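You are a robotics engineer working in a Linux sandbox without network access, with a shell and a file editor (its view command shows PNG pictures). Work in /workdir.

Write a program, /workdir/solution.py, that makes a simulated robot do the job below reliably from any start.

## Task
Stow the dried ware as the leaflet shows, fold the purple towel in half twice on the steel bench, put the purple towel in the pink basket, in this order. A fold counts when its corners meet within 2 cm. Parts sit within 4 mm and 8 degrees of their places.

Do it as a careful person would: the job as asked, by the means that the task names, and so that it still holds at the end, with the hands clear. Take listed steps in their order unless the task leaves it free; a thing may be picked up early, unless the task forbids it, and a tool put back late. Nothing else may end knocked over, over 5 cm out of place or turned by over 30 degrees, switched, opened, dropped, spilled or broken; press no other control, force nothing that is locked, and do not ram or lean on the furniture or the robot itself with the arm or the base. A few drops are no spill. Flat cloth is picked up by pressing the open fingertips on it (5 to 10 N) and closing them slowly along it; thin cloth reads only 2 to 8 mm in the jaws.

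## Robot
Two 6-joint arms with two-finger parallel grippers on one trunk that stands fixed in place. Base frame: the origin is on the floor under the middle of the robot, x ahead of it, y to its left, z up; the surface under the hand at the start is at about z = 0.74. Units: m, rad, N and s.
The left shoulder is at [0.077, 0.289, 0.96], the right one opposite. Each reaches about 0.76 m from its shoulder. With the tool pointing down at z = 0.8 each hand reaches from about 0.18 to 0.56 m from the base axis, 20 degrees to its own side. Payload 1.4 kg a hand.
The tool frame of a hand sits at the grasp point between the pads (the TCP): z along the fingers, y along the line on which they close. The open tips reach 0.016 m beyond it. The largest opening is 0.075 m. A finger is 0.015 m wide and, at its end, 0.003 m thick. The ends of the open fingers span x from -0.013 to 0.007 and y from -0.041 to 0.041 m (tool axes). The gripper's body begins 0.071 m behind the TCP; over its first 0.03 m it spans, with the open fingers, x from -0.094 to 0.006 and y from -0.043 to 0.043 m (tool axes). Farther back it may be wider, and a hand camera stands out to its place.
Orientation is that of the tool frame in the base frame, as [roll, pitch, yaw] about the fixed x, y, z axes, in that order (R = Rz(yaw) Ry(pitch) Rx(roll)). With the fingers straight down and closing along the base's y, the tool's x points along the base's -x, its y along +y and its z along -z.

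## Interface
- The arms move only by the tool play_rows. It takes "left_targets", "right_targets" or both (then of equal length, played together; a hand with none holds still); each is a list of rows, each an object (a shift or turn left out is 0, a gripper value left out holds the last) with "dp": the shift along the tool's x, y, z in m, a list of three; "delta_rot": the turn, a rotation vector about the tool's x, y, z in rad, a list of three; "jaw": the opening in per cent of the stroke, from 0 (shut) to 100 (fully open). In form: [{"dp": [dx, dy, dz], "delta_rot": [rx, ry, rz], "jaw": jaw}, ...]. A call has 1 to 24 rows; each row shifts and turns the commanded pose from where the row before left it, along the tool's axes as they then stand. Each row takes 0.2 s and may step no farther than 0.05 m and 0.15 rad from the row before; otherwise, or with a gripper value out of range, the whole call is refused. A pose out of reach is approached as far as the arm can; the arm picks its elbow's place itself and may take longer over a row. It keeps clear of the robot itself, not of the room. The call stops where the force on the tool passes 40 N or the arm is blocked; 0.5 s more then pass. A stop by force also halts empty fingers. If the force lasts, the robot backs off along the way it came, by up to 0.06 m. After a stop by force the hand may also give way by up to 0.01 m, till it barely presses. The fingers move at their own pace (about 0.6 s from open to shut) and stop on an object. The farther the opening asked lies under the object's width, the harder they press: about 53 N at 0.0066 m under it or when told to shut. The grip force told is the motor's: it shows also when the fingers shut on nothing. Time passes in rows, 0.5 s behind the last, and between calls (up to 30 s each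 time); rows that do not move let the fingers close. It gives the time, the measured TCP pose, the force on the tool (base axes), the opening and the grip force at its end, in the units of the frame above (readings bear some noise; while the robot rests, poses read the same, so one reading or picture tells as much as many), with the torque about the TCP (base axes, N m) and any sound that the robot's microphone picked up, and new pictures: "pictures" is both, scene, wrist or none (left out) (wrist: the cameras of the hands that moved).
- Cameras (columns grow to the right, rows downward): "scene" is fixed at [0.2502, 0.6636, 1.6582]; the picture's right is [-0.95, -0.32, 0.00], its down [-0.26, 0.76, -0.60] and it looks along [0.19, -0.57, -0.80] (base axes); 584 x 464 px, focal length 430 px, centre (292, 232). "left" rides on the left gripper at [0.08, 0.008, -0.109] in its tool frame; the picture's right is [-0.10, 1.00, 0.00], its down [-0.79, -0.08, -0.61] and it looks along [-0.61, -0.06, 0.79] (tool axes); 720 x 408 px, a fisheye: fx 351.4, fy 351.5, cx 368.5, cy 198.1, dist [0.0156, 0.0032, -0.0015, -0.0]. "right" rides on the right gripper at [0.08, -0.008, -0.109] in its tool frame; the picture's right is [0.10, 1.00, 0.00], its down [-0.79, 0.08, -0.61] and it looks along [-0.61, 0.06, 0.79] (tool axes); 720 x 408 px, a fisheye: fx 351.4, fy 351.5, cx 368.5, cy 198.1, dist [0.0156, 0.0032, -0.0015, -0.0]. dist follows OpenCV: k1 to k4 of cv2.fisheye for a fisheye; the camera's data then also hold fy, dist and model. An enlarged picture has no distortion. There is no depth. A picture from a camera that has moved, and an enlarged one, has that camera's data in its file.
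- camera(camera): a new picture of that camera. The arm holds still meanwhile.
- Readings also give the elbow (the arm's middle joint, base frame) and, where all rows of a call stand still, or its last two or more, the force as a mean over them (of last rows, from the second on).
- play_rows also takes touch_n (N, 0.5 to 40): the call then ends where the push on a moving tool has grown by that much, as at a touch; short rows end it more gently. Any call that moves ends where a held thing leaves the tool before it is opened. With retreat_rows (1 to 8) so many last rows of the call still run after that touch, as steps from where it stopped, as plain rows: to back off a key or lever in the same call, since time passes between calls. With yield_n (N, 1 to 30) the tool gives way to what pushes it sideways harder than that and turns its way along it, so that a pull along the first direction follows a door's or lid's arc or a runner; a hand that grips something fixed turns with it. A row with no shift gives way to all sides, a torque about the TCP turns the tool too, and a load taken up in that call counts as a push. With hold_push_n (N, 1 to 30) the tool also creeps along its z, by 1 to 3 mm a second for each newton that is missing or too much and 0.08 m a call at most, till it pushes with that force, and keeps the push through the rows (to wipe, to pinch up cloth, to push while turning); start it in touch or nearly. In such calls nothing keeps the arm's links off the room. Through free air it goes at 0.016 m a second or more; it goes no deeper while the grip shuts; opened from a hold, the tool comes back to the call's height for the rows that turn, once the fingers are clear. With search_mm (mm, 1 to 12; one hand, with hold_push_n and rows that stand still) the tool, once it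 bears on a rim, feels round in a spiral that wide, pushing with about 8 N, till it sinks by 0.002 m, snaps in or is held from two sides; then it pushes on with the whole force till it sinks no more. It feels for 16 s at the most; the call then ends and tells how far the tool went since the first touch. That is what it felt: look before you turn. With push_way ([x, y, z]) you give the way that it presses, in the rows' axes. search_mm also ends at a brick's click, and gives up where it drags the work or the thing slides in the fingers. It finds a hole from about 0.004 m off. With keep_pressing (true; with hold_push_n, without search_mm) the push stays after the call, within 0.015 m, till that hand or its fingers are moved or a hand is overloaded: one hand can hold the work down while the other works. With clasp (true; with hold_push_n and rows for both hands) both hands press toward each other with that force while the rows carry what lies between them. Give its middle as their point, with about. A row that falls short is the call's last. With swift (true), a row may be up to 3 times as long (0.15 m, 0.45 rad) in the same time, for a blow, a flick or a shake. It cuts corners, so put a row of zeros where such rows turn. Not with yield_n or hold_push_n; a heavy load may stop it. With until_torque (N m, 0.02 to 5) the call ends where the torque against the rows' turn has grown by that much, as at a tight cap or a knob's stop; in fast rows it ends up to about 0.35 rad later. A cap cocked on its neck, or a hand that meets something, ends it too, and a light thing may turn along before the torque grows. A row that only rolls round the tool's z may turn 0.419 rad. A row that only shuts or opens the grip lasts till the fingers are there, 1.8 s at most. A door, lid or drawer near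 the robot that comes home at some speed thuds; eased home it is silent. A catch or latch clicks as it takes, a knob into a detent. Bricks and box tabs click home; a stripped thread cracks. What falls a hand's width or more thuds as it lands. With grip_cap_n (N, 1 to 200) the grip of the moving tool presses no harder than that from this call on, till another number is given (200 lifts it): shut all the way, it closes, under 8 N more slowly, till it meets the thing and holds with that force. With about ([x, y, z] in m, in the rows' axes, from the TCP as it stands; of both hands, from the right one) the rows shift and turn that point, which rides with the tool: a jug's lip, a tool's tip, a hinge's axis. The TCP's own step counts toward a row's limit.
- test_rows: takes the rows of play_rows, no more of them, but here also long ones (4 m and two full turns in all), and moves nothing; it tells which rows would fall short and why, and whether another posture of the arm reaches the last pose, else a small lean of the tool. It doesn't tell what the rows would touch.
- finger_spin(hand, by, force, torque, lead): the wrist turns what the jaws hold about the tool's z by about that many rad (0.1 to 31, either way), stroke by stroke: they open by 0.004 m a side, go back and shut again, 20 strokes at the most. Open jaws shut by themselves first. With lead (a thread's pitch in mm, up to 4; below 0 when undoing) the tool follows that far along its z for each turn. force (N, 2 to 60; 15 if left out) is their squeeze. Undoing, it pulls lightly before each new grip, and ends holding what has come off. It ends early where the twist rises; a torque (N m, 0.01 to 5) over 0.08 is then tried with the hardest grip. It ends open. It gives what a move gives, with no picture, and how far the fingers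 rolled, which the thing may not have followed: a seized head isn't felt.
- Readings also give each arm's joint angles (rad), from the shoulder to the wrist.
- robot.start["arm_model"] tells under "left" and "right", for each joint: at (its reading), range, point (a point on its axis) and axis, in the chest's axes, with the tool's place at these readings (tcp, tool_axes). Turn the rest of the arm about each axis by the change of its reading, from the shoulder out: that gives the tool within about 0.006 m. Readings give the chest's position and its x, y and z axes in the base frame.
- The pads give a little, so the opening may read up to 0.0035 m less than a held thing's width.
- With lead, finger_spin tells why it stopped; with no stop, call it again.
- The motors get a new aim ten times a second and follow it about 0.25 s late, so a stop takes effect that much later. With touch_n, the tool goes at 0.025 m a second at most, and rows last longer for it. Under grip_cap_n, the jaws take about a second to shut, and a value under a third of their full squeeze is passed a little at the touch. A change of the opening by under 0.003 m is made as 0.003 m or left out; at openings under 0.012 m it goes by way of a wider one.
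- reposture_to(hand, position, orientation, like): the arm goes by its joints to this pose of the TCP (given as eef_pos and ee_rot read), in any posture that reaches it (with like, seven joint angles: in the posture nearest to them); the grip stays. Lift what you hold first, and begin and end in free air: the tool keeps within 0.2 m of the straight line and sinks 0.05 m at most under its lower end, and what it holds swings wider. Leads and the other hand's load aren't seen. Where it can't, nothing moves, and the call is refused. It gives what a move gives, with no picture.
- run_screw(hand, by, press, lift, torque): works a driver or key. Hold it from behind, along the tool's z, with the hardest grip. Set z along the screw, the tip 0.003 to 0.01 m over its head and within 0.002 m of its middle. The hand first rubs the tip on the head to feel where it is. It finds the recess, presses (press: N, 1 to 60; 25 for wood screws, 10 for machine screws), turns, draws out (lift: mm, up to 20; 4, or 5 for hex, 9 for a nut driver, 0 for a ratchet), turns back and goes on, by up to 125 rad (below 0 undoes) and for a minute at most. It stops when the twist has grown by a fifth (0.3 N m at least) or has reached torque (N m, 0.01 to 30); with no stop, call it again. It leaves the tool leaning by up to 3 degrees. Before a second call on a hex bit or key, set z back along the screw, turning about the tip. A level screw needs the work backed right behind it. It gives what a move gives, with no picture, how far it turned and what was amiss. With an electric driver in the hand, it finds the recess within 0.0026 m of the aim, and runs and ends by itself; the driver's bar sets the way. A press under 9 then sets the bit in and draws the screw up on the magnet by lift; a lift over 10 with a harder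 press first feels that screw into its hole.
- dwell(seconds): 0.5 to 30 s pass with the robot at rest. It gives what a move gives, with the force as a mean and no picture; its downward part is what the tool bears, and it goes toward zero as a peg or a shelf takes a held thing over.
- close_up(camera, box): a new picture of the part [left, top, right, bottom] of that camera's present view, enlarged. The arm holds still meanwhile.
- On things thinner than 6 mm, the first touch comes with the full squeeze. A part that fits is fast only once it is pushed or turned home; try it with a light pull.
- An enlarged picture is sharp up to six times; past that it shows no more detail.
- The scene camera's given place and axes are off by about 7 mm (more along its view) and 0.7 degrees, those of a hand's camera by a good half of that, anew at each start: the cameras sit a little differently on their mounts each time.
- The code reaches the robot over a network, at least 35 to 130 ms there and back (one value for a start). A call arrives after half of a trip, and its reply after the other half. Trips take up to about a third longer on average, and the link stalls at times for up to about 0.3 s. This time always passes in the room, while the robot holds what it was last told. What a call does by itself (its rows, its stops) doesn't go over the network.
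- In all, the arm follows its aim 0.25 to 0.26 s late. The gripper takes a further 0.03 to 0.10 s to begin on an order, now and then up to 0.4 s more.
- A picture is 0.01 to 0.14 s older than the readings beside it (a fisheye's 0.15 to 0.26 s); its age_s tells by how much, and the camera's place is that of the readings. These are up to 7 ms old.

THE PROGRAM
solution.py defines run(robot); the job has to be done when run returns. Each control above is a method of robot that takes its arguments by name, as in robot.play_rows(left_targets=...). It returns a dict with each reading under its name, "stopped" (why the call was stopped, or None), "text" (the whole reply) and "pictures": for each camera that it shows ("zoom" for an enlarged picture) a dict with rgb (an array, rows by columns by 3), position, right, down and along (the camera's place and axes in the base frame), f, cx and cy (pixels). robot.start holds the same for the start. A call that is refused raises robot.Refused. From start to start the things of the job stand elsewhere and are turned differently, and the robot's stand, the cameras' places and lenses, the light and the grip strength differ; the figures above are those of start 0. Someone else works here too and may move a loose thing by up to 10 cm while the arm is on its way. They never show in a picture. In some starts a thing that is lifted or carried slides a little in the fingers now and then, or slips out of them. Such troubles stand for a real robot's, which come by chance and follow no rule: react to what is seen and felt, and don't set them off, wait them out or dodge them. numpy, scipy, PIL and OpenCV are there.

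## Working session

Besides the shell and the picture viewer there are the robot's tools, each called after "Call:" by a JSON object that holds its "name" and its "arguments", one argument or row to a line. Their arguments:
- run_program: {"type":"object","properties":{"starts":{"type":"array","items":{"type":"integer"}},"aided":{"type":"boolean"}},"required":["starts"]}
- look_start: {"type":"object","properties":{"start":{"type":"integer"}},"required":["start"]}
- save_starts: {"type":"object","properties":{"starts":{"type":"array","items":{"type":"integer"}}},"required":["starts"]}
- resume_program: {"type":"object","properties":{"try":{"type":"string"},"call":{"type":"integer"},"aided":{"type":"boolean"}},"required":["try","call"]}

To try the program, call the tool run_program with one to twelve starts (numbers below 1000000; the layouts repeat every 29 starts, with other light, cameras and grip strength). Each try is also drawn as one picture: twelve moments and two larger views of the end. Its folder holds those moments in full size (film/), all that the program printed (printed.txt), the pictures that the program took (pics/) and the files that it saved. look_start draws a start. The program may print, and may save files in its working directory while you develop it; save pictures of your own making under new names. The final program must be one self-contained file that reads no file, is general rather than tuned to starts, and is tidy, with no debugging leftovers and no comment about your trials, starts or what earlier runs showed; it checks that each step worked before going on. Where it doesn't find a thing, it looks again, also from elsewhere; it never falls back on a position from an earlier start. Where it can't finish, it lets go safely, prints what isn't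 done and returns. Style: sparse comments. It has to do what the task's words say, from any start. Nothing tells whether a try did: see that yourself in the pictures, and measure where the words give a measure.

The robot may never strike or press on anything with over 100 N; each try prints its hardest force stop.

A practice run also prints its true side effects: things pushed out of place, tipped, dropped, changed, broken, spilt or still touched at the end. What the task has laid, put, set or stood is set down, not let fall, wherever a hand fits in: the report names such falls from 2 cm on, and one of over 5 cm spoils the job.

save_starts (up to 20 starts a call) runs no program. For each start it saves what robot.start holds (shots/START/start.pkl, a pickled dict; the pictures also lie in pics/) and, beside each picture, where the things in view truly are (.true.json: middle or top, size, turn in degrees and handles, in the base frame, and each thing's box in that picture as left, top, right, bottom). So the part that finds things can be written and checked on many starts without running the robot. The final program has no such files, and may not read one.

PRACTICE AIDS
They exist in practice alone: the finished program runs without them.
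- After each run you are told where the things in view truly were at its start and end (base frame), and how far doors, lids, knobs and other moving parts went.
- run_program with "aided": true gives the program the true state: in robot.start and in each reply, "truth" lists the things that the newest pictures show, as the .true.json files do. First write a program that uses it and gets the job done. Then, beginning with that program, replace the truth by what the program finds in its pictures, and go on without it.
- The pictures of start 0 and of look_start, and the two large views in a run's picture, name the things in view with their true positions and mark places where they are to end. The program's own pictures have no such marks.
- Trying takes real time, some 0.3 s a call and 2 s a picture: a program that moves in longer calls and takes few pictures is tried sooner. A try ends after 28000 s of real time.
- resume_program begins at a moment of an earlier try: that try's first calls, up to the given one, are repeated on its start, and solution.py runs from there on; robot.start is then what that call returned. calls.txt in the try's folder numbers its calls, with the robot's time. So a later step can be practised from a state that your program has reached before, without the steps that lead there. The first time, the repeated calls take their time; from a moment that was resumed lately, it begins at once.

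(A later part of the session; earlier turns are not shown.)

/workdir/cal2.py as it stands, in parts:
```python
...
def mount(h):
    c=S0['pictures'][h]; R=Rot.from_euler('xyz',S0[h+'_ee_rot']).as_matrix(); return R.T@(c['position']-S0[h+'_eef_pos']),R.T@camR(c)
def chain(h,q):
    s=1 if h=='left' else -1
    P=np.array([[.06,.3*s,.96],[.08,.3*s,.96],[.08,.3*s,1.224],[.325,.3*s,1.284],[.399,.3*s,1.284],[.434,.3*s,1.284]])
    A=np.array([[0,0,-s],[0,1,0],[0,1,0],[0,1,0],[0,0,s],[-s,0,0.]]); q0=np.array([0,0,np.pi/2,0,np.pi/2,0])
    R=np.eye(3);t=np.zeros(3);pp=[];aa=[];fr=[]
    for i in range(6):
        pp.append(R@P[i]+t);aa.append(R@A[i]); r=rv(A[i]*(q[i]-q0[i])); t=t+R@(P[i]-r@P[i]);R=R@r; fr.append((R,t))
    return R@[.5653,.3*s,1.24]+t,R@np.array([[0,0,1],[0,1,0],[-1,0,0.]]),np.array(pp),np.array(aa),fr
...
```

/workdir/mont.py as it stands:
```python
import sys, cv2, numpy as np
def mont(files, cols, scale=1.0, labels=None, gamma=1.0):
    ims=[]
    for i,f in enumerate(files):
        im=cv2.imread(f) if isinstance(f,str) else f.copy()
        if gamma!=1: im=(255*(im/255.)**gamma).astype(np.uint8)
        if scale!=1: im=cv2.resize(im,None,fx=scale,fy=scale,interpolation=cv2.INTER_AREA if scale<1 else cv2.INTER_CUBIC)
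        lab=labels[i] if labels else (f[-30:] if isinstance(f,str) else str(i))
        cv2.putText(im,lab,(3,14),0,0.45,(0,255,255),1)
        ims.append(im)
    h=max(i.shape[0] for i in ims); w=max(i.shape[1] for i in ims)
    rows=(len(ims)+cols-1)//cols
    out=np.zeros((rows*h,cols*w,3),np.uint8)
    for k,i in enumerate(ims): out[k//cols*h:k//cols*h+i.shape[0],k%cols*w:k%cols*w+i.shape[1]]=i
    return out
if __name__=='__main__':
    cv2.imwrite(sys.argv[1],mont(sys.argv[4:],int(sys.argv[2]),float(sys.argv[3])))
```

```bash
cd /workdir
cat > src/a_core.py <<'E'
"""Stows the ware on its stand, folds the towel twice and puts it in the basket."""
import cv2
import numpy as np
from scipy import ndimage
from scipy.optimize import least_squares
from scipy.spatial.transform import Rotation

BENCH = 0.74
TIP = 0.016
UP = np.array([0.0, 0.0, 1.0])


class GiveUp(Exception):
    """A step cannot be finished."""


def vec(*a):
    return np.array(a, float)


def at(p, z):
    return vec(p[0], p[1], z)


def unit(v):
    v = np.asarray(v, float)
    return v / (np.linalg.norm(v, axis=-1, keepdims=True) + 1e-12)


def dist(a, b):
    return float(np.hypot(a[0] - b[0], a[1] - b[1]))


def heading(deg):
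    return vec(np.cos(np.radians(deg)), np.sin(np.radians(deg)), 0)


def bearing(v):
    return float(np.degrees(np.arctan2(v[1], v[0])))


def wrap(deg):
    return (deg + 180) % 360 - 180


def turn(v):
    return cv2.Rodrigues(np.asarray(v, float).reshape(3, 1))[0]


def turn_of(R):
    return Rotation.from_matrix(R).as_rotvec()


def about(axis, deg):
    return turn(unit(axis) * np.radians(deg))


def tool(az=0.0, tilt=0.0, roll=0.0):
    """Tool axes: fingers leaning by tilt from straight down toward az, then rolled."""
    return about(UP, az) @ about((0, 1, 0), -tilt) @ about(UP, roll) @ np.diag([-1.0, 1.0, -1.0])


class Chain:
    """An arm's geometry; angles are the six real joints."""

    AXIS_AT = np.array([[0.06, 0, 0], [0.08, 0, 0], [0.08, 0, 0.264],
                        [0.325, 0, 0.324], [0.399, 0, 0.324], [0.434, 0, 0.324]])
    TCP_AT = vec(0.5653, 0, 0.28)
    TCP_AXES = np.array([[0, 0, 1.0], [0, 1, 0], [-1, 0, 0]])
    ZERO = vec(0, 0, np.pi / 2, 0, np.pi / 2, 0)
    MASSES = ((1.3, vec(0.08, 0, 0.13)), (0.9, vec(0.2, 0, 0.315)), (0.45, vec(0.38, 0, 0.35)),
              (0.4, vec(0.42, 0, 0.325)), (0.7, vec(0.49, 0, 0.31)))

    def __init__(self, side, start):
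        self.sign = s = 1 if side == "left" else -1
        self.origin = np.round(start["chest position"], 3) + vec(0, 0.3 * s, 0)
        self.axes = np.array([[0, 0, -s], [0, 1, 0], [0, 1, 0], [0, 1, 0], [0, 0, s], [-s, 0, 0]], float)
        self.range = np.delete(np.array(start["arm_model"][side]["range"]), 2, axis=0)

    def frames(self, q):
        R, t, out = np.eye(3), self.origin, []
        for point, axis, angle in zip(self.AXIS_AT, self.axes, q - self.ZERO):
            r = turn(axis * angle)
            t, R = t + R @ (point - r @ point), R @ r
            out.append((t, R))
        return out

    def pose(self, q):
        t, R = self.frames(q)[-1]
        return t + R @ self.TCP_AT, R @ self.TCP_AXES

    def load(self, q):
        """Torque of the arm's own weight at each joint."""
        frames, torque = self.frames(q), np.zeros(6)
        mass, moment = 0.0, np.zeros(3)
        for i in range(5, 0, -1):
            (t, R), (m, centre) = frames[i], self.MASSES[i - 1]
            mass, moment = mass + m, moment + m * (t + R @ centre)
            lever, axis = moment - mass * (t + R @ self.AXIS_AT[i]), R @ self.axes[i]
            torque[i] = 9.81 * (axis[1] * lever[0] - axis[0] * lever[1])
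        return torque

    def solve(self, p, R):
        """Joint angles for a pose and how far (rad) they stay from the limits; below 0: out of reach."""
        w = p - 0.1663 * R[:, 2] - 0.044 * R[:, 0] - self.origin - self.AXIS_AT[0]
        az = np.arctan2(w[1], w[0])
        out, side = vec(np.cos(az), np.sin(az), 0), vec(-np.sin(az), np.cos(az), 0)
        z = R[:, 2]
        yaw, pitch = np.arcsin(np.clip(z @ side, -1, 1)), np.arctan2(-z[2], z @ out)
        r, h = w @ out - 0.074 * np.cos(pitch) - 0.02, w[2] + 0.074 * np.sin(pitch)
        a, b, d = 0.264, 0.2522, np.hypot(r, h)
        shoulder = np.pi / 2 - np.arctan2(h, r) - np.arccos(np.clip((a * a + d * d - b * b) / (2 * a * d), -1, 1))
        elbow = np.pi + 0.2402 - np.arccos(np.clip((a * a + b * b - d * d) / (2 * a * b), -1, 1))
        x0 = -(out * np.sin(pitch) + UP * np.cos(pitch))
        roll = np.arctan2(R[:, 0] @ np.cross(z, x0), R[:, 0] @ x0)
        q = vec(-self.sign * az, shoulder, elbow, pitch - shoulder - elbow + np.pi / 2,
                np.pi / 2 + self.sign * yaw, -self.sign * roll)
        spare = min((q - self.range[:, 0]).min(), (self.range[:, 1] - q).min(), 12 * (a + b - d))
        return q, spare


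class Camera:
    """A picture with the place and axes (right, down, along) it was taken from."""

    def __init__(self, data, p=None, R=None):
        self.data, self.rgb = data, data["rgb"]
        self.p = np.array(data["position"], float) if p is None else p
        if R is None:
            u, _, v = np.linalg.svd(np.c_[data["right"], data["down"], data["along"]])
            R = u @ v
        self.R = R
        self.f = vec(data["f"], data.get("fy", data["f"]))
        self.centre = vec(data["cx"], data["cy"])
        self.dist = data.get("dist")
        self.size = vec(*self.rgb.shape[1::-1])

    def _bend(self, t):
        k, t2 = self.dist, t * t
        return t * (1 + t2 * (k[0] + t2 * (k[1] + t2 * (k[2] + t2 * k[3]))))

    def project(self, points):
        d = (np.asarray(points, float) - self.p) @ self.R
        if self.dist is None:
            return self.centre + self.f * d[..., :2] / np.maximum(d[..., 2:], 1e-4)
        r = np.hypot(d[..., :1], d[..., 1:2]) + 1e-12
        return self.centre + self.f * d[..., :2] / r * self._bend(np.arctan2(r, d[..., 2:]))

    def rays(self, pixels):
        m = (np.asarray(pixels, float) - self.centre) / self.f
        if self.dist is None:
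            return unit(np.concatenate([m, np.ones_like(m[..., :1])], -1)) @ self.R.T
        t = r = np.hypot(m[..., :1], m[..., 1:]) + 1e-12
        for _ in range(6):
            t = t + r - self._bend(t)
        return np.concatenate([m / r * np.sin(t), np.cos(t)], -1) @ self.R.T

    def on_level(self, pixels, z):
        d = self.rays(pixels)
        return self.p + d * ((z - self.p[2]) / np.minimum(d[..., 2:], -1e-3))

    def sees(self, pixels, margin=3):
        return np.all((pixels > margin) & (pixels < self.size - margin), axis=-1)


def sample(image, pixels):
    flat = np.asarray(pixels, np.float32).reshape(-1, 2)
    grid = np.r_[flat, np.zeros((-len(flat) % 512 or 512, 2), np.float32)].reshape(-1, 512, 2) - 0.5
    out = cv2.remap(image, grid[..., 0], grid[..., 1], cv2.INTER_LINEAR, borderMode=cv2.BORDER_REPLICATE)
    return out.reshape((-1,) + image.shape[2:])[:len(flat)].reshape(np.shape(pixels)[:-1] + image.shape[2:])
E
cat > src/b_arm.py <<'E'


class Arm:
    """One arm. All poses given to it and read from it are true ones, by its calibration."""

    # Joint offsets, shift of the foot, shift and turn of the camera on its mount, sag per N m.
    PRIOR = np.r_[np.zeros(15), np.radians([0.09, 0.2, 0.9])]
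    SPREAD = np.r_[[0.02, 0.025, 0.025, 0.05, 0.05, 0.05], [0.015] * 3, [0.003] * 3, [0.006] * 3,
                   np.radians([0.05, 0.12, 0.4])]

    def __init__(self, robot, side):
        self.robot, self.side = robot, side
        self.chain = Chain(side, robot.start)
        self.sign = self.chain.sign
        self.foot = self.chain.origin + Chain.AXIS_AT[0]
        self.cal = self.PRIOR.copy()
        self.reply = robot.start
        self.aim = self.read_pose()
        cam = Camera(robot.start["pictures"][side])
        self.mount = self.aim[1].T @ (cam.p - self.aim[0]), self.aim[1].T @ cam.R

    def read_pose(self):
        return (np.array(self.reply[self.side + "_eef_pos"], float),
                Rotation.from_euler("xyz", self.reply[self.side + "_ee_rot"]).as_matrix())

    @property
    def q(self):
        return np.delete(np.array(self.reply[self.side + "_joint angles"], float), 2)

    @property
    def gap(self):
        return self.reply[self.side + "_finger_gap"]

    @property
    def force(self):
        return np.array(self.reply[self.side + "_force"], float)

    @property
    def pose(self):
        return self.true_pose(self.q)

    @property
    def p(self):
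        return self.pose[0]

    @property
    def R(self):
        return self.pose[1]

    def _bent(self, load, cal):
        return cal[:6] + np.r_[0, cal[15:18], 0, 0] * load

    def true_pose(self, q, cal=None, load=None):
        cal = self.cal if cal is None else cal
        p, R = self.chain.pose(q + self._bent(self.chain.load(q) if load is None else load, cal))
        return p + cal[6:9], R

    def camera_in_hand(self, cal=None):
        cal = self.cal if cal is None else cal
        return self.mount[0] + cal[9:12], turn(cal[12:15]) @ self.mount[1]

    def camera_pose(self, q, cal=None, load=None):
        (p, R), (mp, mR) = self.true_pose(q, cal, load), self.camera_in_hand(cal)
        return p + R @ mp, R @ mR

    def joints_for(self, p, R):
        q, _ = self.chain.solve(p - self.cal[6:9], R)
        return q - self._bent(self.chain.load(q), self.cal)

    def spare(self, p, R):
        q, stretch = self.joints_for(p, R), self.chain.solve(p - self.cal[6:9], R)[1]
        return min((q - self.chain.range[:, 0]).min(), (self.chain.range[:, 1] - q).min(), stretch + 0.03)

    def goal(self):
        """The true pose that the present command stands for."""
        return self.true_pose(self.chain.solve(*self.aim)[0])

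    def azimuth(self, p):
        return bearing(np.asarray(p, float)[:2] - self.foot[:2])

    def rows_to(self, p, R, jaw=None):
        """One row that brings the command to a true pose."""
        (p0, R0), (p1, R1) = self.aim, self.chain.pose(self.joints_for(p, R))
        self.aim = p1, R1
        row = {"dp": (R0.T @ (p1 - p0)).tolist(), "delta_rot": turn_of(R0.T @ R1).tolist()}
        if jaw is not None:
            row["jaw"] = float(np.clip(jaw / 0.075 * 100, 0, 100))
        return row


def steps_between(a, b, step, angle):
    return max(1, int(np.ceil(max(np.linalg.norm(b[0] - a[0]) / step,
                                  np.linalg.norm(turn_of(a[1].T @ b[1])) / angle) - 1e-6)))


def blend(a, b, t):
    return a[0] + (b[0] - a[0]) * t, a[1] @ turn(turn_of(a[1].T @ b[1]) * t)


class Robot:
    """Both arms; plays paths of true poses."""

    def __init__(self, robot):
        self.robot = robot
        self.left, self.right = self.arms = Arm(robot, "left"), Arm(robot, "right")
        self.reply = robot.start

    def take(self, reply):
        self.reply = self.left.reply = self.right.reply = reply
        return reply

    def play(self, rows, **options):
        """rows: {arm: list}. Returns why it stopped, or None."""
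        count = len(next(iter(rows.values())))
        size = int(np.ceil(count / np.ceil(count / 24)))
        for i in range(0, count, size):
            reply = self.take(self.robot.play_rows(
                **{arm.side + "_targets": r[i:i + size] for arm, r in rows.items()}, **options))
            if reply["stopped"]:
                for arm in rows:
                    arm.aim = arm.read_pose()
                return reply["stopped"]
        return None

    def move(self, paths, step=0.035, angle=0.12, jaw=None, rest=0, **options):
        """paths: {arm: [(p, R), ...]}, of equal length; R None keeps the axes."""
        now = {arm: arm.goal() for arm in paths}
        rows = {arm: [] for arm in paths}
        for legs in zip(*paths.values()):
            to = {arm: (np.asarray(p, float), now[arm][1] if R is None else R) for arm, (p, R) in zip(paths, legs)}
            n = max(steps_between(now[arm], to[arm], step, angle) for arm in paths)
            for arm in paths:
                rows[arm] += [arm.rows_to(*blend(now[arm], to[arm], (i + 1) / n), jaw) for i in range(n)]
            now = to
        for arm in paths:
            rows[arm] += [{}] * rest
        return self.play(rows, **options)

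    def go(self, arm, p, R=None, **options):
        return self.move({arm: [(p, R)]}, **options)

    def grip(self, arms, gap, rows=1, **options):
        """Brings the jaws to a gap, in so many even rows."""
        return self.play({arm: [{"jaw": float(np.clip(g / 0.075 * 100, 0, 100))}
                                for g in np.linspace(arm.gap, gap, rows + 1)[1:]] for arm in arms}, **options)

    def dwell(self, seconds=0.5):
        return self.take(self.robot.dwell(seconds=seconds))
E
cat > src/dev.py <<'E'

import pickle, os, time
np.set_printoptions(precision=4,suppress=True,linewidth=200)
LOGF=open('log.txt','w')
def log(*a):
    print(*a,file=LOGF,flush=True)
def state(b,tag=''):
    for a in b.arms:
        p,R=a.pose; g=a.goal()
        log('%6.1f'%b.reply['time_s'],tag,a.side[0],p,'err',np.round((p-g[0])*1000,1),np.round(np.degrees(turn_of(R@g[1].T)),1),'F',a.force,'gap',a.gap,b.reply[a.side+'_grip_force'],b.reply['stopped'] or '')
def things(rep,name): return [t for t in rep.get('truth',[]) if name in t['name']]
def szoom(robot,P,w):
    c=Camera(robot.start['pictures']['scene']) if 'scene' in robot.start['pictures'] else SC[0]
    u,v=c.project(P); w=w*c.f[0]/np.linalg.norm(P-c.p); h=w*464/584
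    u=np.clip(u,w/2,584-w/2); v=np.clip(v,h/2,464-h/2)
    return robot.close_up(camera='scene',box=[int(u-w/2),int(v-h/2),int(u+w/2),int(v+h/2)])
E
cat > cal4.py <<'E'
exec(open('/workdir/src/a_core.py').read()); exec(open('/workdir/src/b_arm.py').read())
import pickle,sys
np.set_printoptions(precision=4,suppress=True,linewidth=200)
class Fake: pass
res={}
for run in ['005_start4','005_start1','005_start2']:
    F=pickle.load(open(f'runs/{run}/cal.pkl.fit','rb'))
    out,st=pickle.load(open(f'runs/{run}/cal.pkl','rb')); r=Fake(); r.start=st
    T=list({(t['name'],tuple(t.get('centre',t.get('top')))):t for h,r_ in out for t in r_['truth']}.values())
    for h in('left','right'):
        a=Arm(r,h); D=[]
        for (hh,c,x,n,fr,d),(_,rep) in zip(F,out):
            if hh!=h or n<70: continue
            cam=Camera(rep['pictures'][h]); R=cam.R@a.mount[1].T; q=a.chain.solve(cam.p-R@a.mount[0],R)[0]
            P=d[0].copy(); kind=np.select([abs(P[:,2]-.7965)<1e-5,abs(P[:,2]-.8)<1e-5,abs(P[:,2]-.794)<1e-5],[0,1,2],3)
            C=np.array([t['centre'] for t in T if 'bowl' in t['name']]); k=np.linalg.norm(P[:,None,:2]-C[None,:,:2],axis=2).argmin(1)
            P+=(kind==0)[:,None]*unit((P-C[k])*[1,1,0])*.001; P[:,2]-=np.array([0,.0015,.0015,.001])[kind]
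            D.append((cam,q,a.chain.load(q),P,d[1],d[2]))
        sp=a.SPREAD.copy(); sp[11]=0.0007
        def f(x):
            o=[]
            for cam,q,l,P,u,n in D:
                cam.p,cam.R=a.camera_pose(q,x,l); o.append(((cam.project(P)-u)*n).sum(1)*.3)
            return np.concatenate(o+[(x-a.PRIOR)/sp])
        s=least_squares(f,a.PRIOR,x_scale=sp); x=s.x; res[(int(run[9:]),h)]=x
        print(run,h,np.median(np.abs(s.fun))/.3,np.degrees(x[:6]).round(2),(x[6:12]*1e3).round(1),np.degrees(x[12:]).round(2))
pickle.dump(res,open('cals.pkl','wb'))
E
python3 cal4.py
```

```text
005_start4 left 0.9223069109922677 [ 0.14 -2.6   1.03  2.36  1.64  4.29] [18.6 -1.6 -1.4  2.4  0.  -0.3] [-0.1  -0.25 -0.06  0.17  0.13  0.45]
005_start4 right 1.1381373293811434 [-0.95 -1.2  -0.69 -1.88 -3.27 -0.6 ] [-2.2 -4.   5.9  5.2  0.3 -0.3] [ 0.26  0.24 -0.03  0.06  0.33  1.04]
005_start1 left 0.6138180229276614 [ 0.35 -1.65  1.07  2.25  1.23 -0.16] [14.9 -0.6 -3.3 -4.8 -0.6 -0.2] [0.15 0.28 0.01 0.06 0.06 0.31]
005_start1 right 1.096216342467542 [-0.3  -1.78  1.    3.39  0.04  1.48] [16.   0.  -2.8  3.8  2.6 -1.9] [ 0.18 -0.12 -0.06  0.12 -0.12  1.16]
005_start2 left 1.047523297273215 [ 0.42 -1.49 -0.46 -3.29  0.09  1.24] [-12.5   2.5   4.2   2.7   1.3  -1.9] [ 0.38  0.66 -0.05  0.1   0.14  0.98]
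005_start2 right 1.3513807079654803 [-0.38 -2.45  1.54 -2.57 -1.96 -0.77] [ 1.4 -3.9  3.1 -2.1  0.6  0.8] [ 0.1  -0.16 -0.02  0.16  0.28  0.33]
```

```bash
cd /workdir; cat > mk.sh <<'E'
#!/bin/bash
# dev build: core + dev helpers + e.py
cat src/[a-h]_*.py src/dev.py ${1:-e.py} > solution.py; python3 -m py_compile solution.py
E
chmod +x mk.sh; cat >> src/dev.py <<'E'
def setup(robot,start):
    b=Robot(robot); C=pickle.load(open('/workdir/cals.pkl','rb'))
    for a in b.arms: a.cal=C[(start,a.side)]
    SC.append(Camera(pickle.load(open(f'/workdir/shots/{start}/start.pkl','rb'))['pictures']['scene']))
    return b
SC=[]
def tw(rep):
    t=things(rep,'towel')
    if t: log('   towel',t[0]['own_corners'],t[0]['lies_open'],t[0]['top_z'],{k:v for k,v in t[0].items() if k not in('name','own_corners','lies_open','top_z','corners','centre')})
    return t[0] if t else None
E
cat > e.py <<'E'
def run(robot):
    b=setup(robot,1); L,R=b.arms
    t=tw(robot.start); c=np.array(t['own_corners'])
    b.move({L:[((0.3,0.3,1.0),tool())],R:[((0.42,-0.10,0.93),tool(0,-25))]}); state(b)
    robot.close_up(camera='right',box=[200,0,540,300])
    szoom(robot,at(t['centre'],0.75),0.45)
    C,D=c[2],c[3]
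    pc=C+vec(0.012,-0.015,0); pd=D+vec(0.004,0.022,0)
    b.move({L:[(at(pc,0.90),tool(-20)),(at(pc,0.775),None)],R:[(at(pd,0.90),tool(0)),(at(pd,0.775),None)]},jaw=0.025); state(b)
    for a,p in((L,pc),(R,pd)):
        b.go(a,at(p,0.74),step=0.003,touch_n=4); state(b,'touch'); log(b.reply['text'])
        r=robot.camera(camera=a.side)
        b.play({a:[{}]*4+[{'jaw':j} for j in np.linspace(30,0,10)]+[{}]*2},hold_push_n=6); state(b,'pinch'); log(b.reply['text'])
        a.aim=a.read_pose()
        r=robot.camera(camera=a.side)
    b.move({a:[(a.p+UP*0.05,None)] for a in b.arms},step=0.015); state(b,'lift')
    tw(szoom(robot,at(t['centre'],0.78),0.5))
    robot.camera(camera='right')
    b.move({L:[((0.36,0.03,1.05),tool())],R:[((0.36,-0.20,1.05),tool())]},step=0.025); state(b,'lift')
    tw(szoom(robot,at(t['centre'],0.9),0.6))
    robot.camera(camera='right')
E
./mk.sh
```

```text
(no output)
```

Call:
{"name": "run_program", "arguments": {
  "starts": [1],
  "aided": true
}}

```text
start 1: the program ran to its end; ended at 31 s after 18 calls; force stops 0; side effects: ware towel is still touched; picture: runs/006_start1/film.png
truly, at the start (base frame, m): ware stand middle [0.645, -0.081, 0.881], turned -90.0 degrees; large nesting basin middle [0.472, -0.532, 0.773], turned -90.0 degrees; small nesting basin middle [0.315, -0.395, 0.77], turned -90.0 degrees; blue-rimmed rice bowl middle [0.4, 0.31, 0.771], turned -90.0 degrees; blue-rimmed rice bowl middle [0.289, 0.411, 0.771], turned -90.0 degrees; blue-rimmed rice bowl middle [0.289, 0.209, 0.771], turned -90.0 degrees; blue-rimmed rice bowl middle [0.511, 0.411, 0.771], turned -90.0 degrees; blue-rimmed rice bowl middle [0.511, 0.209, 0.771], turned -90.0 degrees; blue-rimmed rice bowl middle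 [0.29, -0.568, 0.771], turned -90.0 degrees; short ladle middle [0.629, -0.47, 0.753], turned -90.0 degrees; short ladle middle [0.685, -0.51, 0.753], turned 90.0 degrees; short ladle middle [0.741, -0.47, 0.753], turned -90.0 degrees; purple towel middle [0.362, -0.088, 0.755], its own corners [[0.415, -0.128, 0.741], [0.387, -0.032, 0.741], [0.278, 0.004, 0.742], [0.32, -0.244, 0.745]], 45% lying open; steel bench top [0.62, -0.28, 0.74], turned -90.0 degrees; ware basket top [0.685, 0.272, 0.744], turned -93.0 degrees; blue draining tray middle [0.4, -0.47, 0.745], turned -90.0 degrees
truly, at the end (base frame, m): ware stand middle [0.645, -0.081, 0.881], turned -90.0 degrees; large nesting basin middle [0.472, -0.532, 0.773], turned -90.0 degrees; small nesting basin middle [0.31, -0.389, 0.77], turned -94.0 degrees; blue-rimmed rice bowl middle [0.4, 0.31, 0.771], turned -90.0 degrees; blue-rimmed rice bowl middle [0.289, 0.411, 0.771], turned -90.0 degrees; blue-rimmed rice bowl middle [0.289, 0.209, 0.771], turned -90.0 degrees; blue-rimmed rice bowl middle [0.511, 0.411, 0.771], turned -90.0 degrees; blue-rimmed rice bowl middle [0.511, 0.209, 0.771], turned -90.0 degrees; blue-rimmed rice bowl middle [0.29, -0.568, 0.771], turned -90.0 degrees; short ladle middle [0.629, -0.47, 0.753], turned -90.0 degrees; short ladle middle [0.685, -0.51, 0.753], turned 90.0 degrees; short ladle middle [0.741, -0.47, 0.753], turned -90.0 degrees; purple towel middle [0.366, -0.012, 0.859], its own corners [[0.378, -0.121, 0.741], [0.353, 0.058, 0.777], [0.317, 0.027, 0.898], [0.339, 0.042, 0.803]], 18% lying open; steel bench top [0.62, -0.28, 0.74], turned -90.0 degrees; ware basket top [0.685, 0.272, 0.744], turned -93.0 degrees; blue draining tray middle [0.4, -0.47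, 0.745], turned -90.0 degrees
```

```bash
cd /workdir; grep -v -e elbow -e chest -e 'joint' -e '_rot' -e eef -e torque runs/006_start1/log.txt | cut -c1-330; python3 mont.py v/a.png 4 0.65 $(ls runs/006_start1/pics/*png | tail -n +4)
```

```text
   towel [[0.415, -0.128, 0.741], [0.387, -0.032, 0.741], [0.278, 0.004, 0.742], [0.32, -0.244, 0.745]] 0.45 0.794 {}
   2.4  l [0.2864 0.2331 1.003 ] err [-13.6 -66.9   3.1] [ 1.   0.5 -0.4] F [ 3.  -0.3  0.6] gap 0.0749 0.0 
   2.4  r [ 0.3647 -0.2335  0.9612] err [ -39.7 -126.6   36.8] [ 0.4 -9.9 -0.7] F [-1.1  0.5 -0.7] gap 0.0749 0.0 
   6.3  l [ 0.274  -0.081   0.7792] err [-16.  -70.1   4.3] [ 0.2  0.4 -0.6] F [ 0.6 -1.3  1.2] gap 0.0251 0.1 
   6.3  r [ 0.303  -0.3433  0.8026] err [ -20.6 -121.2   27.7] [ 0.8 -8.4 -0.9] F [-1.   0.2  3. ] gap 0.0244 0.1 
   8.1 touch l [ 0.2728 -0.0791  0.7662] err [-0.5  0.1 -0.4] [ 0.1 -0.  -0. ] F [-0.2  1.3 -1.2] gap 0.0251 0.0 stopped in row 6 (left hand): the force on the tool changed by as much as was asked; the commanded pose now lies on the row's line, as far along as the tool got
   8.1 touch r [ 0.3024 -0.3437  0.8025] err [ -21.2 -121.6   27.5] [ 0.8 -8.5 -0.9] F [ 0.6 -0.1 -0.1] gap 0.0244 0.1 stopped in row 6 (left hand): the force on the tool changed by as much as was asked; the commanded pose now lies on the row's line, as far along as the tool got
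time_s: 8.1
left_force: [-0.2, 1.3, -1.2]
left_finger_gap: 0.0251
left_grip_force: 0.0
right_force: [0.6, -0.1, -0.1]
right_finger_gap: 0.0244
right_grip_force: 0.1
stopped in row 6 (left hand): the force on the tool changed by as much as was asked; the commanded pose now lies on the row's line, as far along as the tool got
  18.5 pinch l [ 0.2719 -0.0813  0.76  ] err [-1.4 -2.  -6.6] [0.1 0.5 0.1] F [-2.5  3.9  8.3] gap 0.0036 12.7 
  18.5 pinch r [ 0.3024 -0.3437  0.8025] err [ -21.2 -121.6   27.5] [ 0.8 -8.5 -0.9] F [-0.1  0.1  0. ] gap 0.0244 0.1 
time_s: 18.5
left_force: [-2.5, 3.9, 8.3]
left_mean force: [-0.96, 2.1, 7.13]
left_finger_gap: 0.0036
left_grip_force: 12.7
right_force: [-0.1, 0.1, 0.0]
right_mean force: [0.28, -0.34, 0.38]
right_finger_gap: 0.0244
right_grip_force: 0.1
  21.4 touch l [ 0.2712 -0.0808  0.761 ] err [-0.2  0.3  1. ] [-0.   0.1  0. ] F [ 0.1 -0.8  3.5] gap 0.0036 13.0 stopped in row 11 (right hand): the force on the tool changed by as much as was asked; the commanded pose now lies on the row's line, as far along as the tool got
  21.4 touch r [ 0.3074 -0.3442  0.777 ] err [0.2 0.1 0.2] [-0.  -0.1  0.1] F [ 1.5 -0.5  0.4] gap 0.0244 0.1 stopped in row 11 (right hand): the force on the tool changed by as much as was asked; the commanded pose now lies on the row's line, as far along as the tool got
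time_s: 21.4
left_force: [0.1, -0.8, 3.5]
left_finger_gap: 0.0036
left_grip_force: 13.0
right_force: [1.5, -0.5, 0.4]
right_finger_gap: 0.0244
right_grip_force: 0.1
stopped in row 11 (right hand): the force on the tool changed by as much as was asked; the commanded pose now lies on the row's line, as far along as the tool got
  26.0 pinch l [ 0.2712 -0.0808  0.761 ] err [-0.2  0.3  1. ] [-0.   0.1  0. ] F [-0.6  0.3  2.5] gap 0.0036 12.8 
  26.0 pinch r [ 0.307  -0.345   0.7661] err [ -0.2  -0.7 -10.7] [-0.4  0.3  0.2] F [-1.6  0.2  8.8] gap 0.0 38.9 
time_s: 26.0
left_force: [-0.6, 0.3, 2.5]
left_mean force: [0.15, 0.14, 2.18]
left_finger_gap: 0.0036
left_grip_force: 12.8
right_force: [-1.6, 0.2, 8.8]
right_mean force: [-0.67, -0.8, 4.15]
right_finger_gap: 0.0
right_grip_force: 38.9
  27.5 lift l [ 0.2697 -0.08    0.8078] err [-1.4  0.7 -3.2] [ 0.1  0.2 -0.1] F [-0.9  0.9 -1.7] gap 0.0036 12.4 
  27.5 lift r [ 0.3078 -0.3449  0.8122] err [ 1.2  0.  -3.8] [ 0.3  0.  -0.5] F [ 1.7  0.4 -1.6] gap 0.0 39.1 
   towel [[0.415, -0.128, 0.741], [0.387, -0.032, 0.741], [0.248, -0.034, 0.741], [0.31, -0.236, 0.75]] 0.4 0.811 {}
  30.3 lift l [ 0.3392 -0.0038  0.9808] err [-15.5 -38.1 -63.6] [-1.1 -0.9 -6. ] F [ 3.4 -4.6  0.3] gap 0.0036 13.1 
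  30.3 lift r [ 0.347  -0.2377  0.9907] err [-12.7 -37.6 -59.3] [ 0.8 -2.3 -0.1] F [-2.2 -1.  -1.7] gap 0.0 39.0 
   towel [[0.376, -0.12, 0.741], [0.373, 0.053, 0.774], [0.318, 0.028, 0.897], [0.335, 0.035, 0.8]] 0.19 0.978 {}
```

View /workdir/v/a.png

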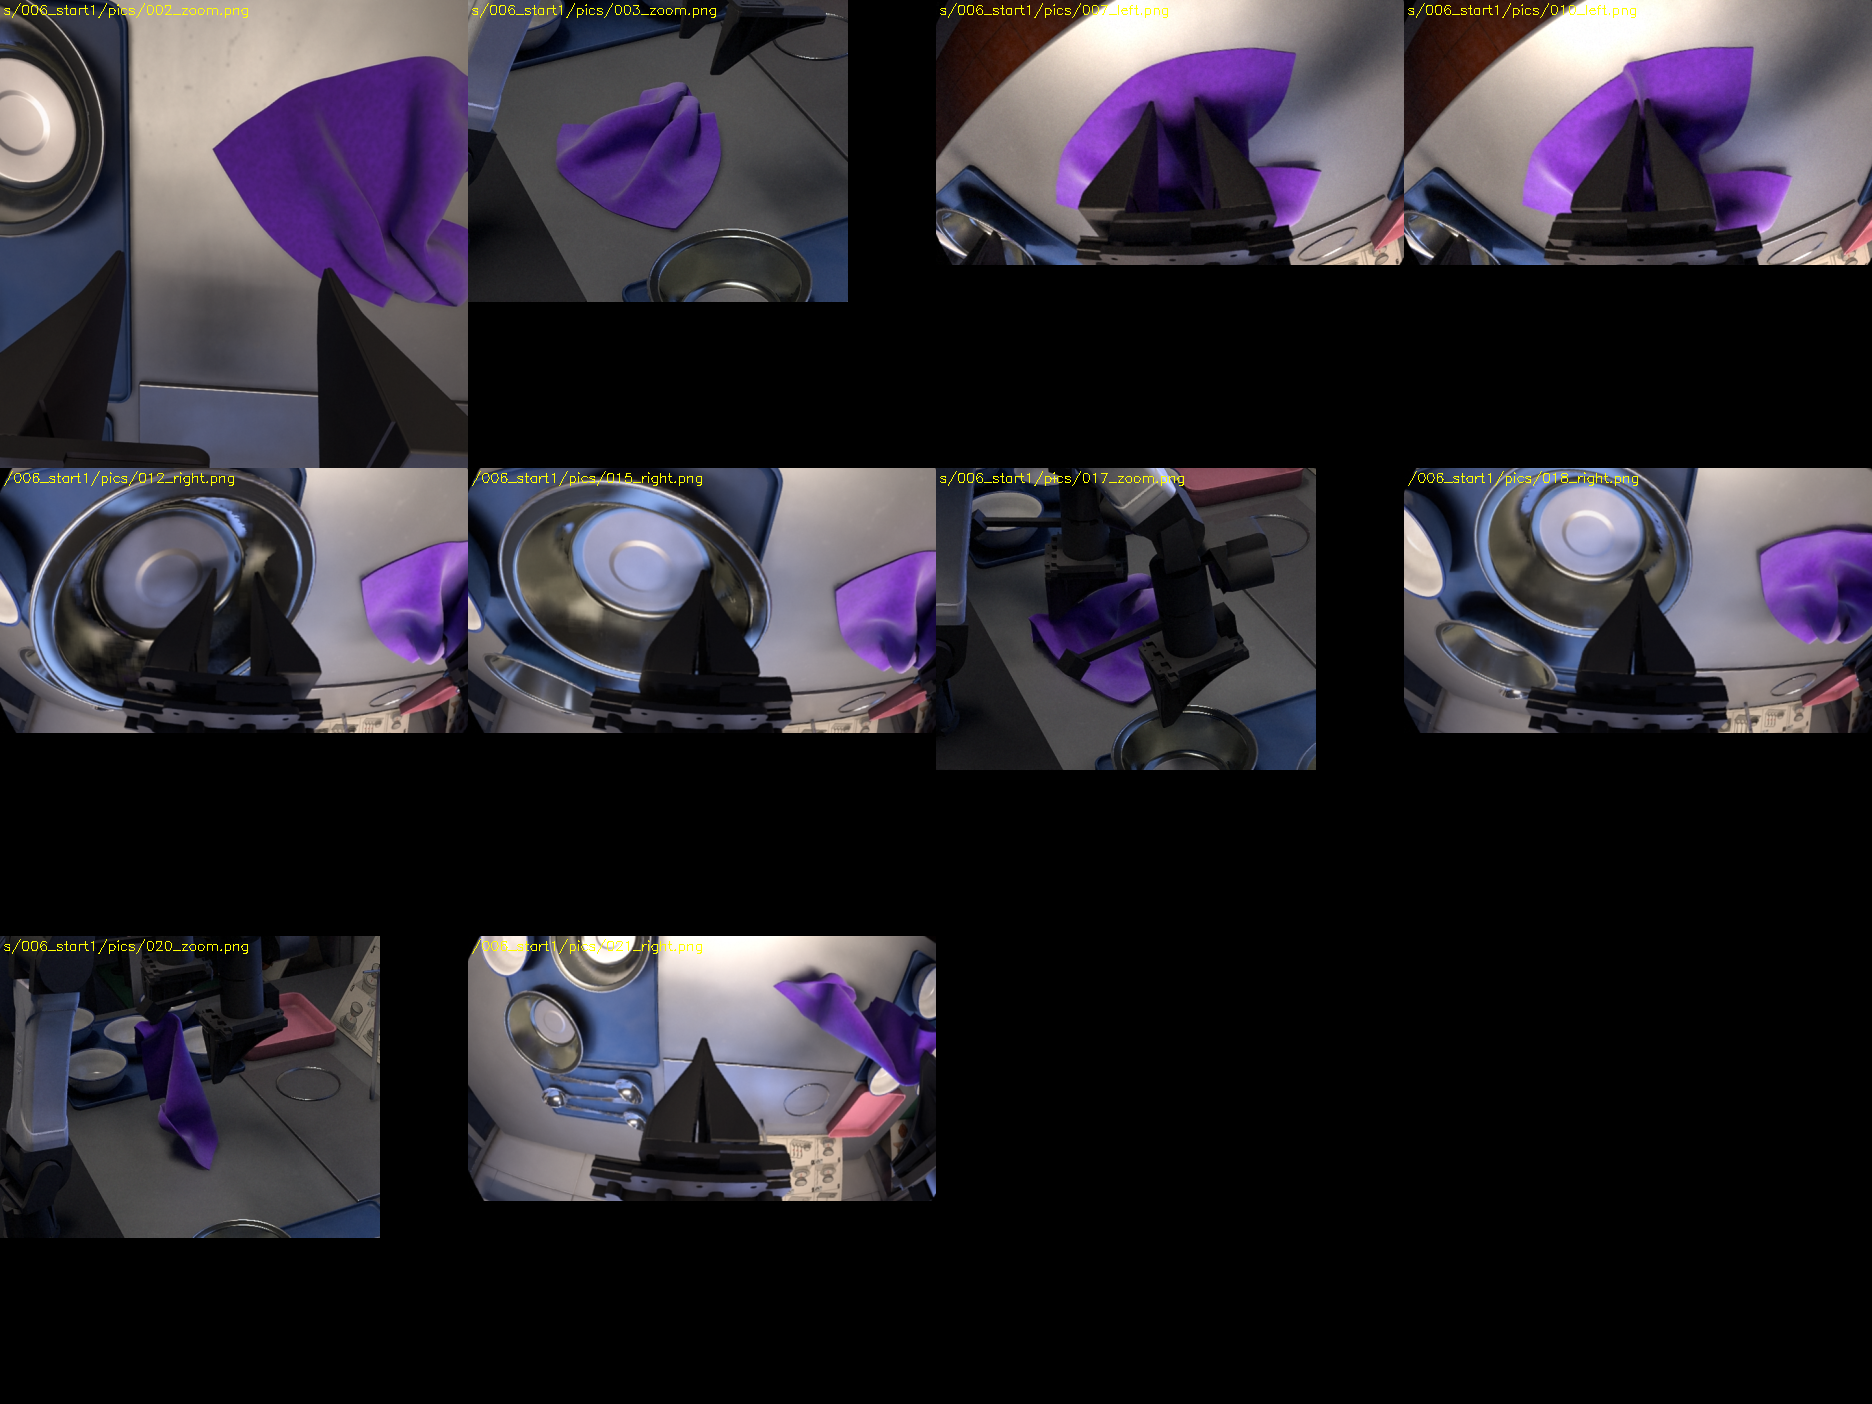

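```bash
cd /workdir; cat > off.py <<'E'
import glob
for f in sorted(glob.glob('/workdir/src/[a-h]_*.py')): exec(compile(open(f).read(),f,'exec'))
import pickle,sys,json,os,time
from mont import mont
np.set_printoptions(precision=4,suppress=True,linewidth=200)
class Fake:
    def __init__(s,n): s.start=pickle.load(open(f'/workdir/shots/{n}/start.pkl','rb'))
E
python3 - <<'E'
from off import *
b=Robot(Fake(1)); L,R=b.arms
print(R.chain.solve(vec(0.42,-0.10,0.93),tool(0,-25)), L.chain.solve(vec(.36,.03,1.05),tool()),R.chain.solve(vec(.36,-.2,1.05),tool()))
for tilt in (-20,-10,0,10,20,30,45,60,75,90):
    print('tilt',tilt,end=': ')
    for z in (0.756,0.8,0.86,0.92,0.98,1.02,1.06):
        ok=[r for r in np.arange(0.05,0.8,0.005) if R.chain.solve(vec(0.06+r,-.3,z),tool(0,tilt))[1]>0.04]
        print('z%.2f %s'%(z,'%.2f-%.2f'%(ok[0],ok[-1]) if ok else '---------'),end='  ')
    print()
E
```

```text
(array([0.4022, 1.2547, 0.2402, 2.0521, 1.4046, 0.368 ]), np.float64(-0.5161716155595661)) (array([0.6655, 0.9013, 0.2402, 2.0001, 1.5708, 0.6655]), np.float64(-0.4642469164744034)) (array([0.2829, 0.394 , 1.0668, 1.6808, 1.5708, 0.2829]), np.float64(-0.14491660906833803))
tilt -20: z0.76 0.05-0.40  z0.80 0.05-0.39  z0.86 0.05-0.35  z0.92 0.05-0.29  z0.98 ---------  z1.02 ---------  z1.06 ---------  
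tilt -10: z0.76 0.05-0.44  z0.80 0.05-0.44  z0.86 0.05-0.41  z0.92 0.05-0.36  z0.98 0.11-0.26  z1.02 ---------  z1.06 ---------  
tilt 0: z0.76 0.07-0.48  z0.80 0.05-0.48  z0.86 0.05-0.46  z0.92 0.05-0.43  z0.98 0.08-0.37  z1.02 0.17-0.27  z1.06 ---------  
tilt 10: z0.76 0.10-0.52  z0.80 0.07-0.52  z0.86 0.05-0.51  z0.92 0.05-0.48  z0.98 0.07-0.44  z1.02 0.11-0.40  z1.06 0.21-0.30  
tilt 20: z0.76 0.15-0.57  z0.80 0.11-0.56  z0.86 0.05-0.55  z0.92 0.05-0.53  z0.98 0.06-0.50  z1.02 0.08-0.47  z1.06 0.13-0.43  
tilt 30: z0.76 0.19-0.61  z0.80 0.17-0.61  z0.86 0.07-0.59  z0.92 0.05-0.57  z0.98 0.05-0.54  z1.02 0.07-0.52  z1.06 0.09-0.49  
tilt 45: z0.76 0.25-0.67  z0.80 0.24-0.67  z0.86 0.13-0.66  z0.92 0.10-0.64  z0.98 0.09-0.62  z1.02 0.09-0.60  z1.06 0.09-0.57  
tilt 60: z0.76 0.33-0.71  z0.80 0.30-0.71  z0.86 0.28-0.71  z0.92 0.18-0.70  z0.98 0.14-0.68  z1.02 0.12-0.67  z1.06 0.12-0.64  
tilt 75: z0.76 0.47-0.74  z0.80 0.43-0.75  z0.86 0.34-0.75  z0.92 0.31-0.74  z0.98 0.21-0.73  z1.02 0.18-0.72  z1.06 0.15-0.71  
tilt 90: z0.76 0.59-0.74  z0.80 0.57-0.75  z0.86 0.53-0.77  z0.92 0.44-0.77  z0.98 0.33-0.76  z1.02 0.23-0.76  z1.06 0.22-0.75  
```

```bash
cd /workdir
python3 - <<'E'
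import re
s=open('/workdir/src/b_arm.py').read()
s=s.replace('''        now = {arm: arm.goal() for arm in paths}
        rows = {arm: [] for arm in paths}
''','''        now = {arm: arm.goal() for arm in paths}
        poses = {arm: [] for arm in paths}
''')
s=s.replace('''                rows[arm] += [arm.rows_to(*blend(now[arm], to[arm], (i + 1) / n), jaw) for i in range(n)]
            now = to
        for arm in paths:
            rows[arm] += [{}] * rest
''','''                poses[arm] += [arm.leaned(*blend(now[arm], to[arm], (i + 1) / n)) for i in range(n)]
            now = to
        rows = {arm: [] for arm in paths}
        for stage in zip(*poses.values()):
            aims = {arm: arm.chain.pose(arm.joints_for(*pose)) for arm, pose in zip(paths, stage)}
            n = max(steps_between(arm.aim, aim, 0.049, 0.147) for arm, aim in aims.items())
            for arm, aim in aims.items():
                rows[arm] += [arm.row_to(blend(arm.aim, aim, 1 / (n - i)), jaw) for i in range(n)]
        for arm in paths:
            rows[arm] += [{}] * rest
''')
s=s.replace('''    def rows_to(self, p, R, jaw=None):
        """One row that brings the command to a true pose."""
        (p0, R0), (p1, R1) = self.aim, self.chain.pose(self.joints_for(p, R))
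        self.aim = p1, R1
''','''    def leaned(self, p, R, spare=0.03):
        """The pose, leaned outward no more than its reach needs."""
        axis = np.cross(heading(self.azimuth(p)), UP)
        for lean in range(0, 50, 2):
            if self.spare(p, about(axis, lean) @ R) > spare:
                return p, about(axis, lean) @ R
        raise GiveUp(f"the {self.side} hand cannot reach {np.round(p, 3)}")

    def row_to(self, aim, jaw=None):
        (p0, R0), (p1, R1) = self.aim, aim
        self.aim = aim
''')
s=s.replace('''                    arm.aim = arm.read_pose()
                return reply["stopped"]
        return None
''','''                    arm.aim = arm.read_pose()
                return reply["stopped"]
        for arm in rows:
            if "hold_push_n" in options or np.linalg.norm(arm.read_pose()[0] - arm.aim[0]) > 0.02:
                arm.aim = arm.read_pose()
        return None
''')
open('/workdir/src/b_arm.py','w').write(s)
E
cat >> src/dev.py <<'E'
SHOTS=[]
def snap(b,a,tag='',P=None,w=None):
    "fisheye picture, or zoom about P with width w (fisheye px); saved with joints"
    if P is None: r=b.robot.camera(camera=a.side); d=r['pictures'][a.side]
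    else:
        c=Camera(b.robot.start['pictures'][a.side] if a.side in b.robot.start['pictures'] else FISH[a.side],*a.camera_pose(a.q)); u,v=c.project(P); h=min(w,400)
        u=np.clip(u,w/2,720-w/2); v=np.clip(v,h/2,408-h/2)
        r=b.robot.close_up(camera=a.side,box=[int(u-w/2),int(v-h/2),int(u+w/2),int(v+h/2)]); d=r['pictures']['zoom']
    SHOTS.append(dict(tag=tag,side=a.side,q=a.q,data=d,truth=r.get('truth'),reply={k:v for k,v in b.reply.items() if k not in('pictures','truth')},cal=a.cal.copy()))
    return Camera(d,*a.camera_pose(a.q))
def save(): pickle.dump(SHOTS,open('shots.pkl','wb'))
def looking(a,eye,target,roll=0):
    "tool pose that puts the camera at eye, looking at target (slightly above the fingers)"
    z=unit(np.array(target)-eye); az=bearing(z) if np.hypot(z[0],z[1])>0.2 else a.azimuth(eye)
    R=tool(az,np.degrees(np.arctan2(z@heading(az),-z[2]))); R=about(z,-roll)@R@about((0,1,0),20)
    return np.array(eye)-R@a.mount[0],R
E
cat > e.py <<'E'
def run(robot):
  try:
    b=setup(robot,1); L,R=b.arms
    def see(a,eye,tg,w=None,roll=0,tag=''):
        p,Rm=looking(a,vec(*eye),vec(*tg),roll); b.go(a,p,Rm); state(b,tag); q=a.q; b.dwell(0.5); log('creep',np.degrees(a.q-q))
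        snap(b,a,tag)
        if w: snap(b,a,tag,vec(*tg),w)
    b.go(R,(0.3,-0.45,0.98),tool())
    b.go(L,(0.45,0.15,0.98),tool(0,30))
    see(L,(0.62,0.04,0.88),(0.86,-0.04,0.79),170,tag='leaflet')
    snap(b,L,'leaflet',vec(0.86,0.05,0.79),150)
    see(L,(0.50,0.10,0.96),(0.64,0.04,0.745),250,tag='ring')
    see(L,(0.50,0.12,1.02),(0.70,-0.12,1.0),250,tag='pegs')
    see(L,(0.60,0.12,0.98),(0.70,-0.12,1.0),200,tag='pegs')
    b.go(L,(0.45,0.2,1.0),tool(0,30))
    see(L,(0.25,0.05,0.84),(0.29,0.21,0.77),350,tag='bowl')
    b.go(L,(0.3,0.15,1.0),tool(0,10))
    see(R,(0.45,-0.2,0.95),(0.70,-0.18,1.0),300,tag='pegs')
    see(R,(0.42,-0.15,1.02),(0.68,-0.12,0.745),None,tag='plate')
    see(R,(0.5,-0.4,1.02),(0.70,-0.2,1.0),200,tag='pegs')
    see(R,(0.54,-0.47,0.98),(0.63,-0.47,0.755),380,tag='ladle')
    see(R,(0.5,-0.40,0.92),(0.63,-0.47,0.755),400,tag='ladle')
    b.go(R,(0.4,-0.2,0.98),tool(0,10))
    see(R,(0.33,-0.16,0.86),(0.33,-0.42,0.77),300,tag='basin')
    b.go(R,(0.35,-0.3,0.98),tool(0,10))
    b.grip([R],0.0); snap(b,R,'shut',R.p,150)
    b.grip([R],0.03); snap(b,R,'half',R.p,200)
    szoom(robot,R.p+UP*0.07,0.3)
  finally: save()
E
./mk.sh
```

```text
(no output)
```

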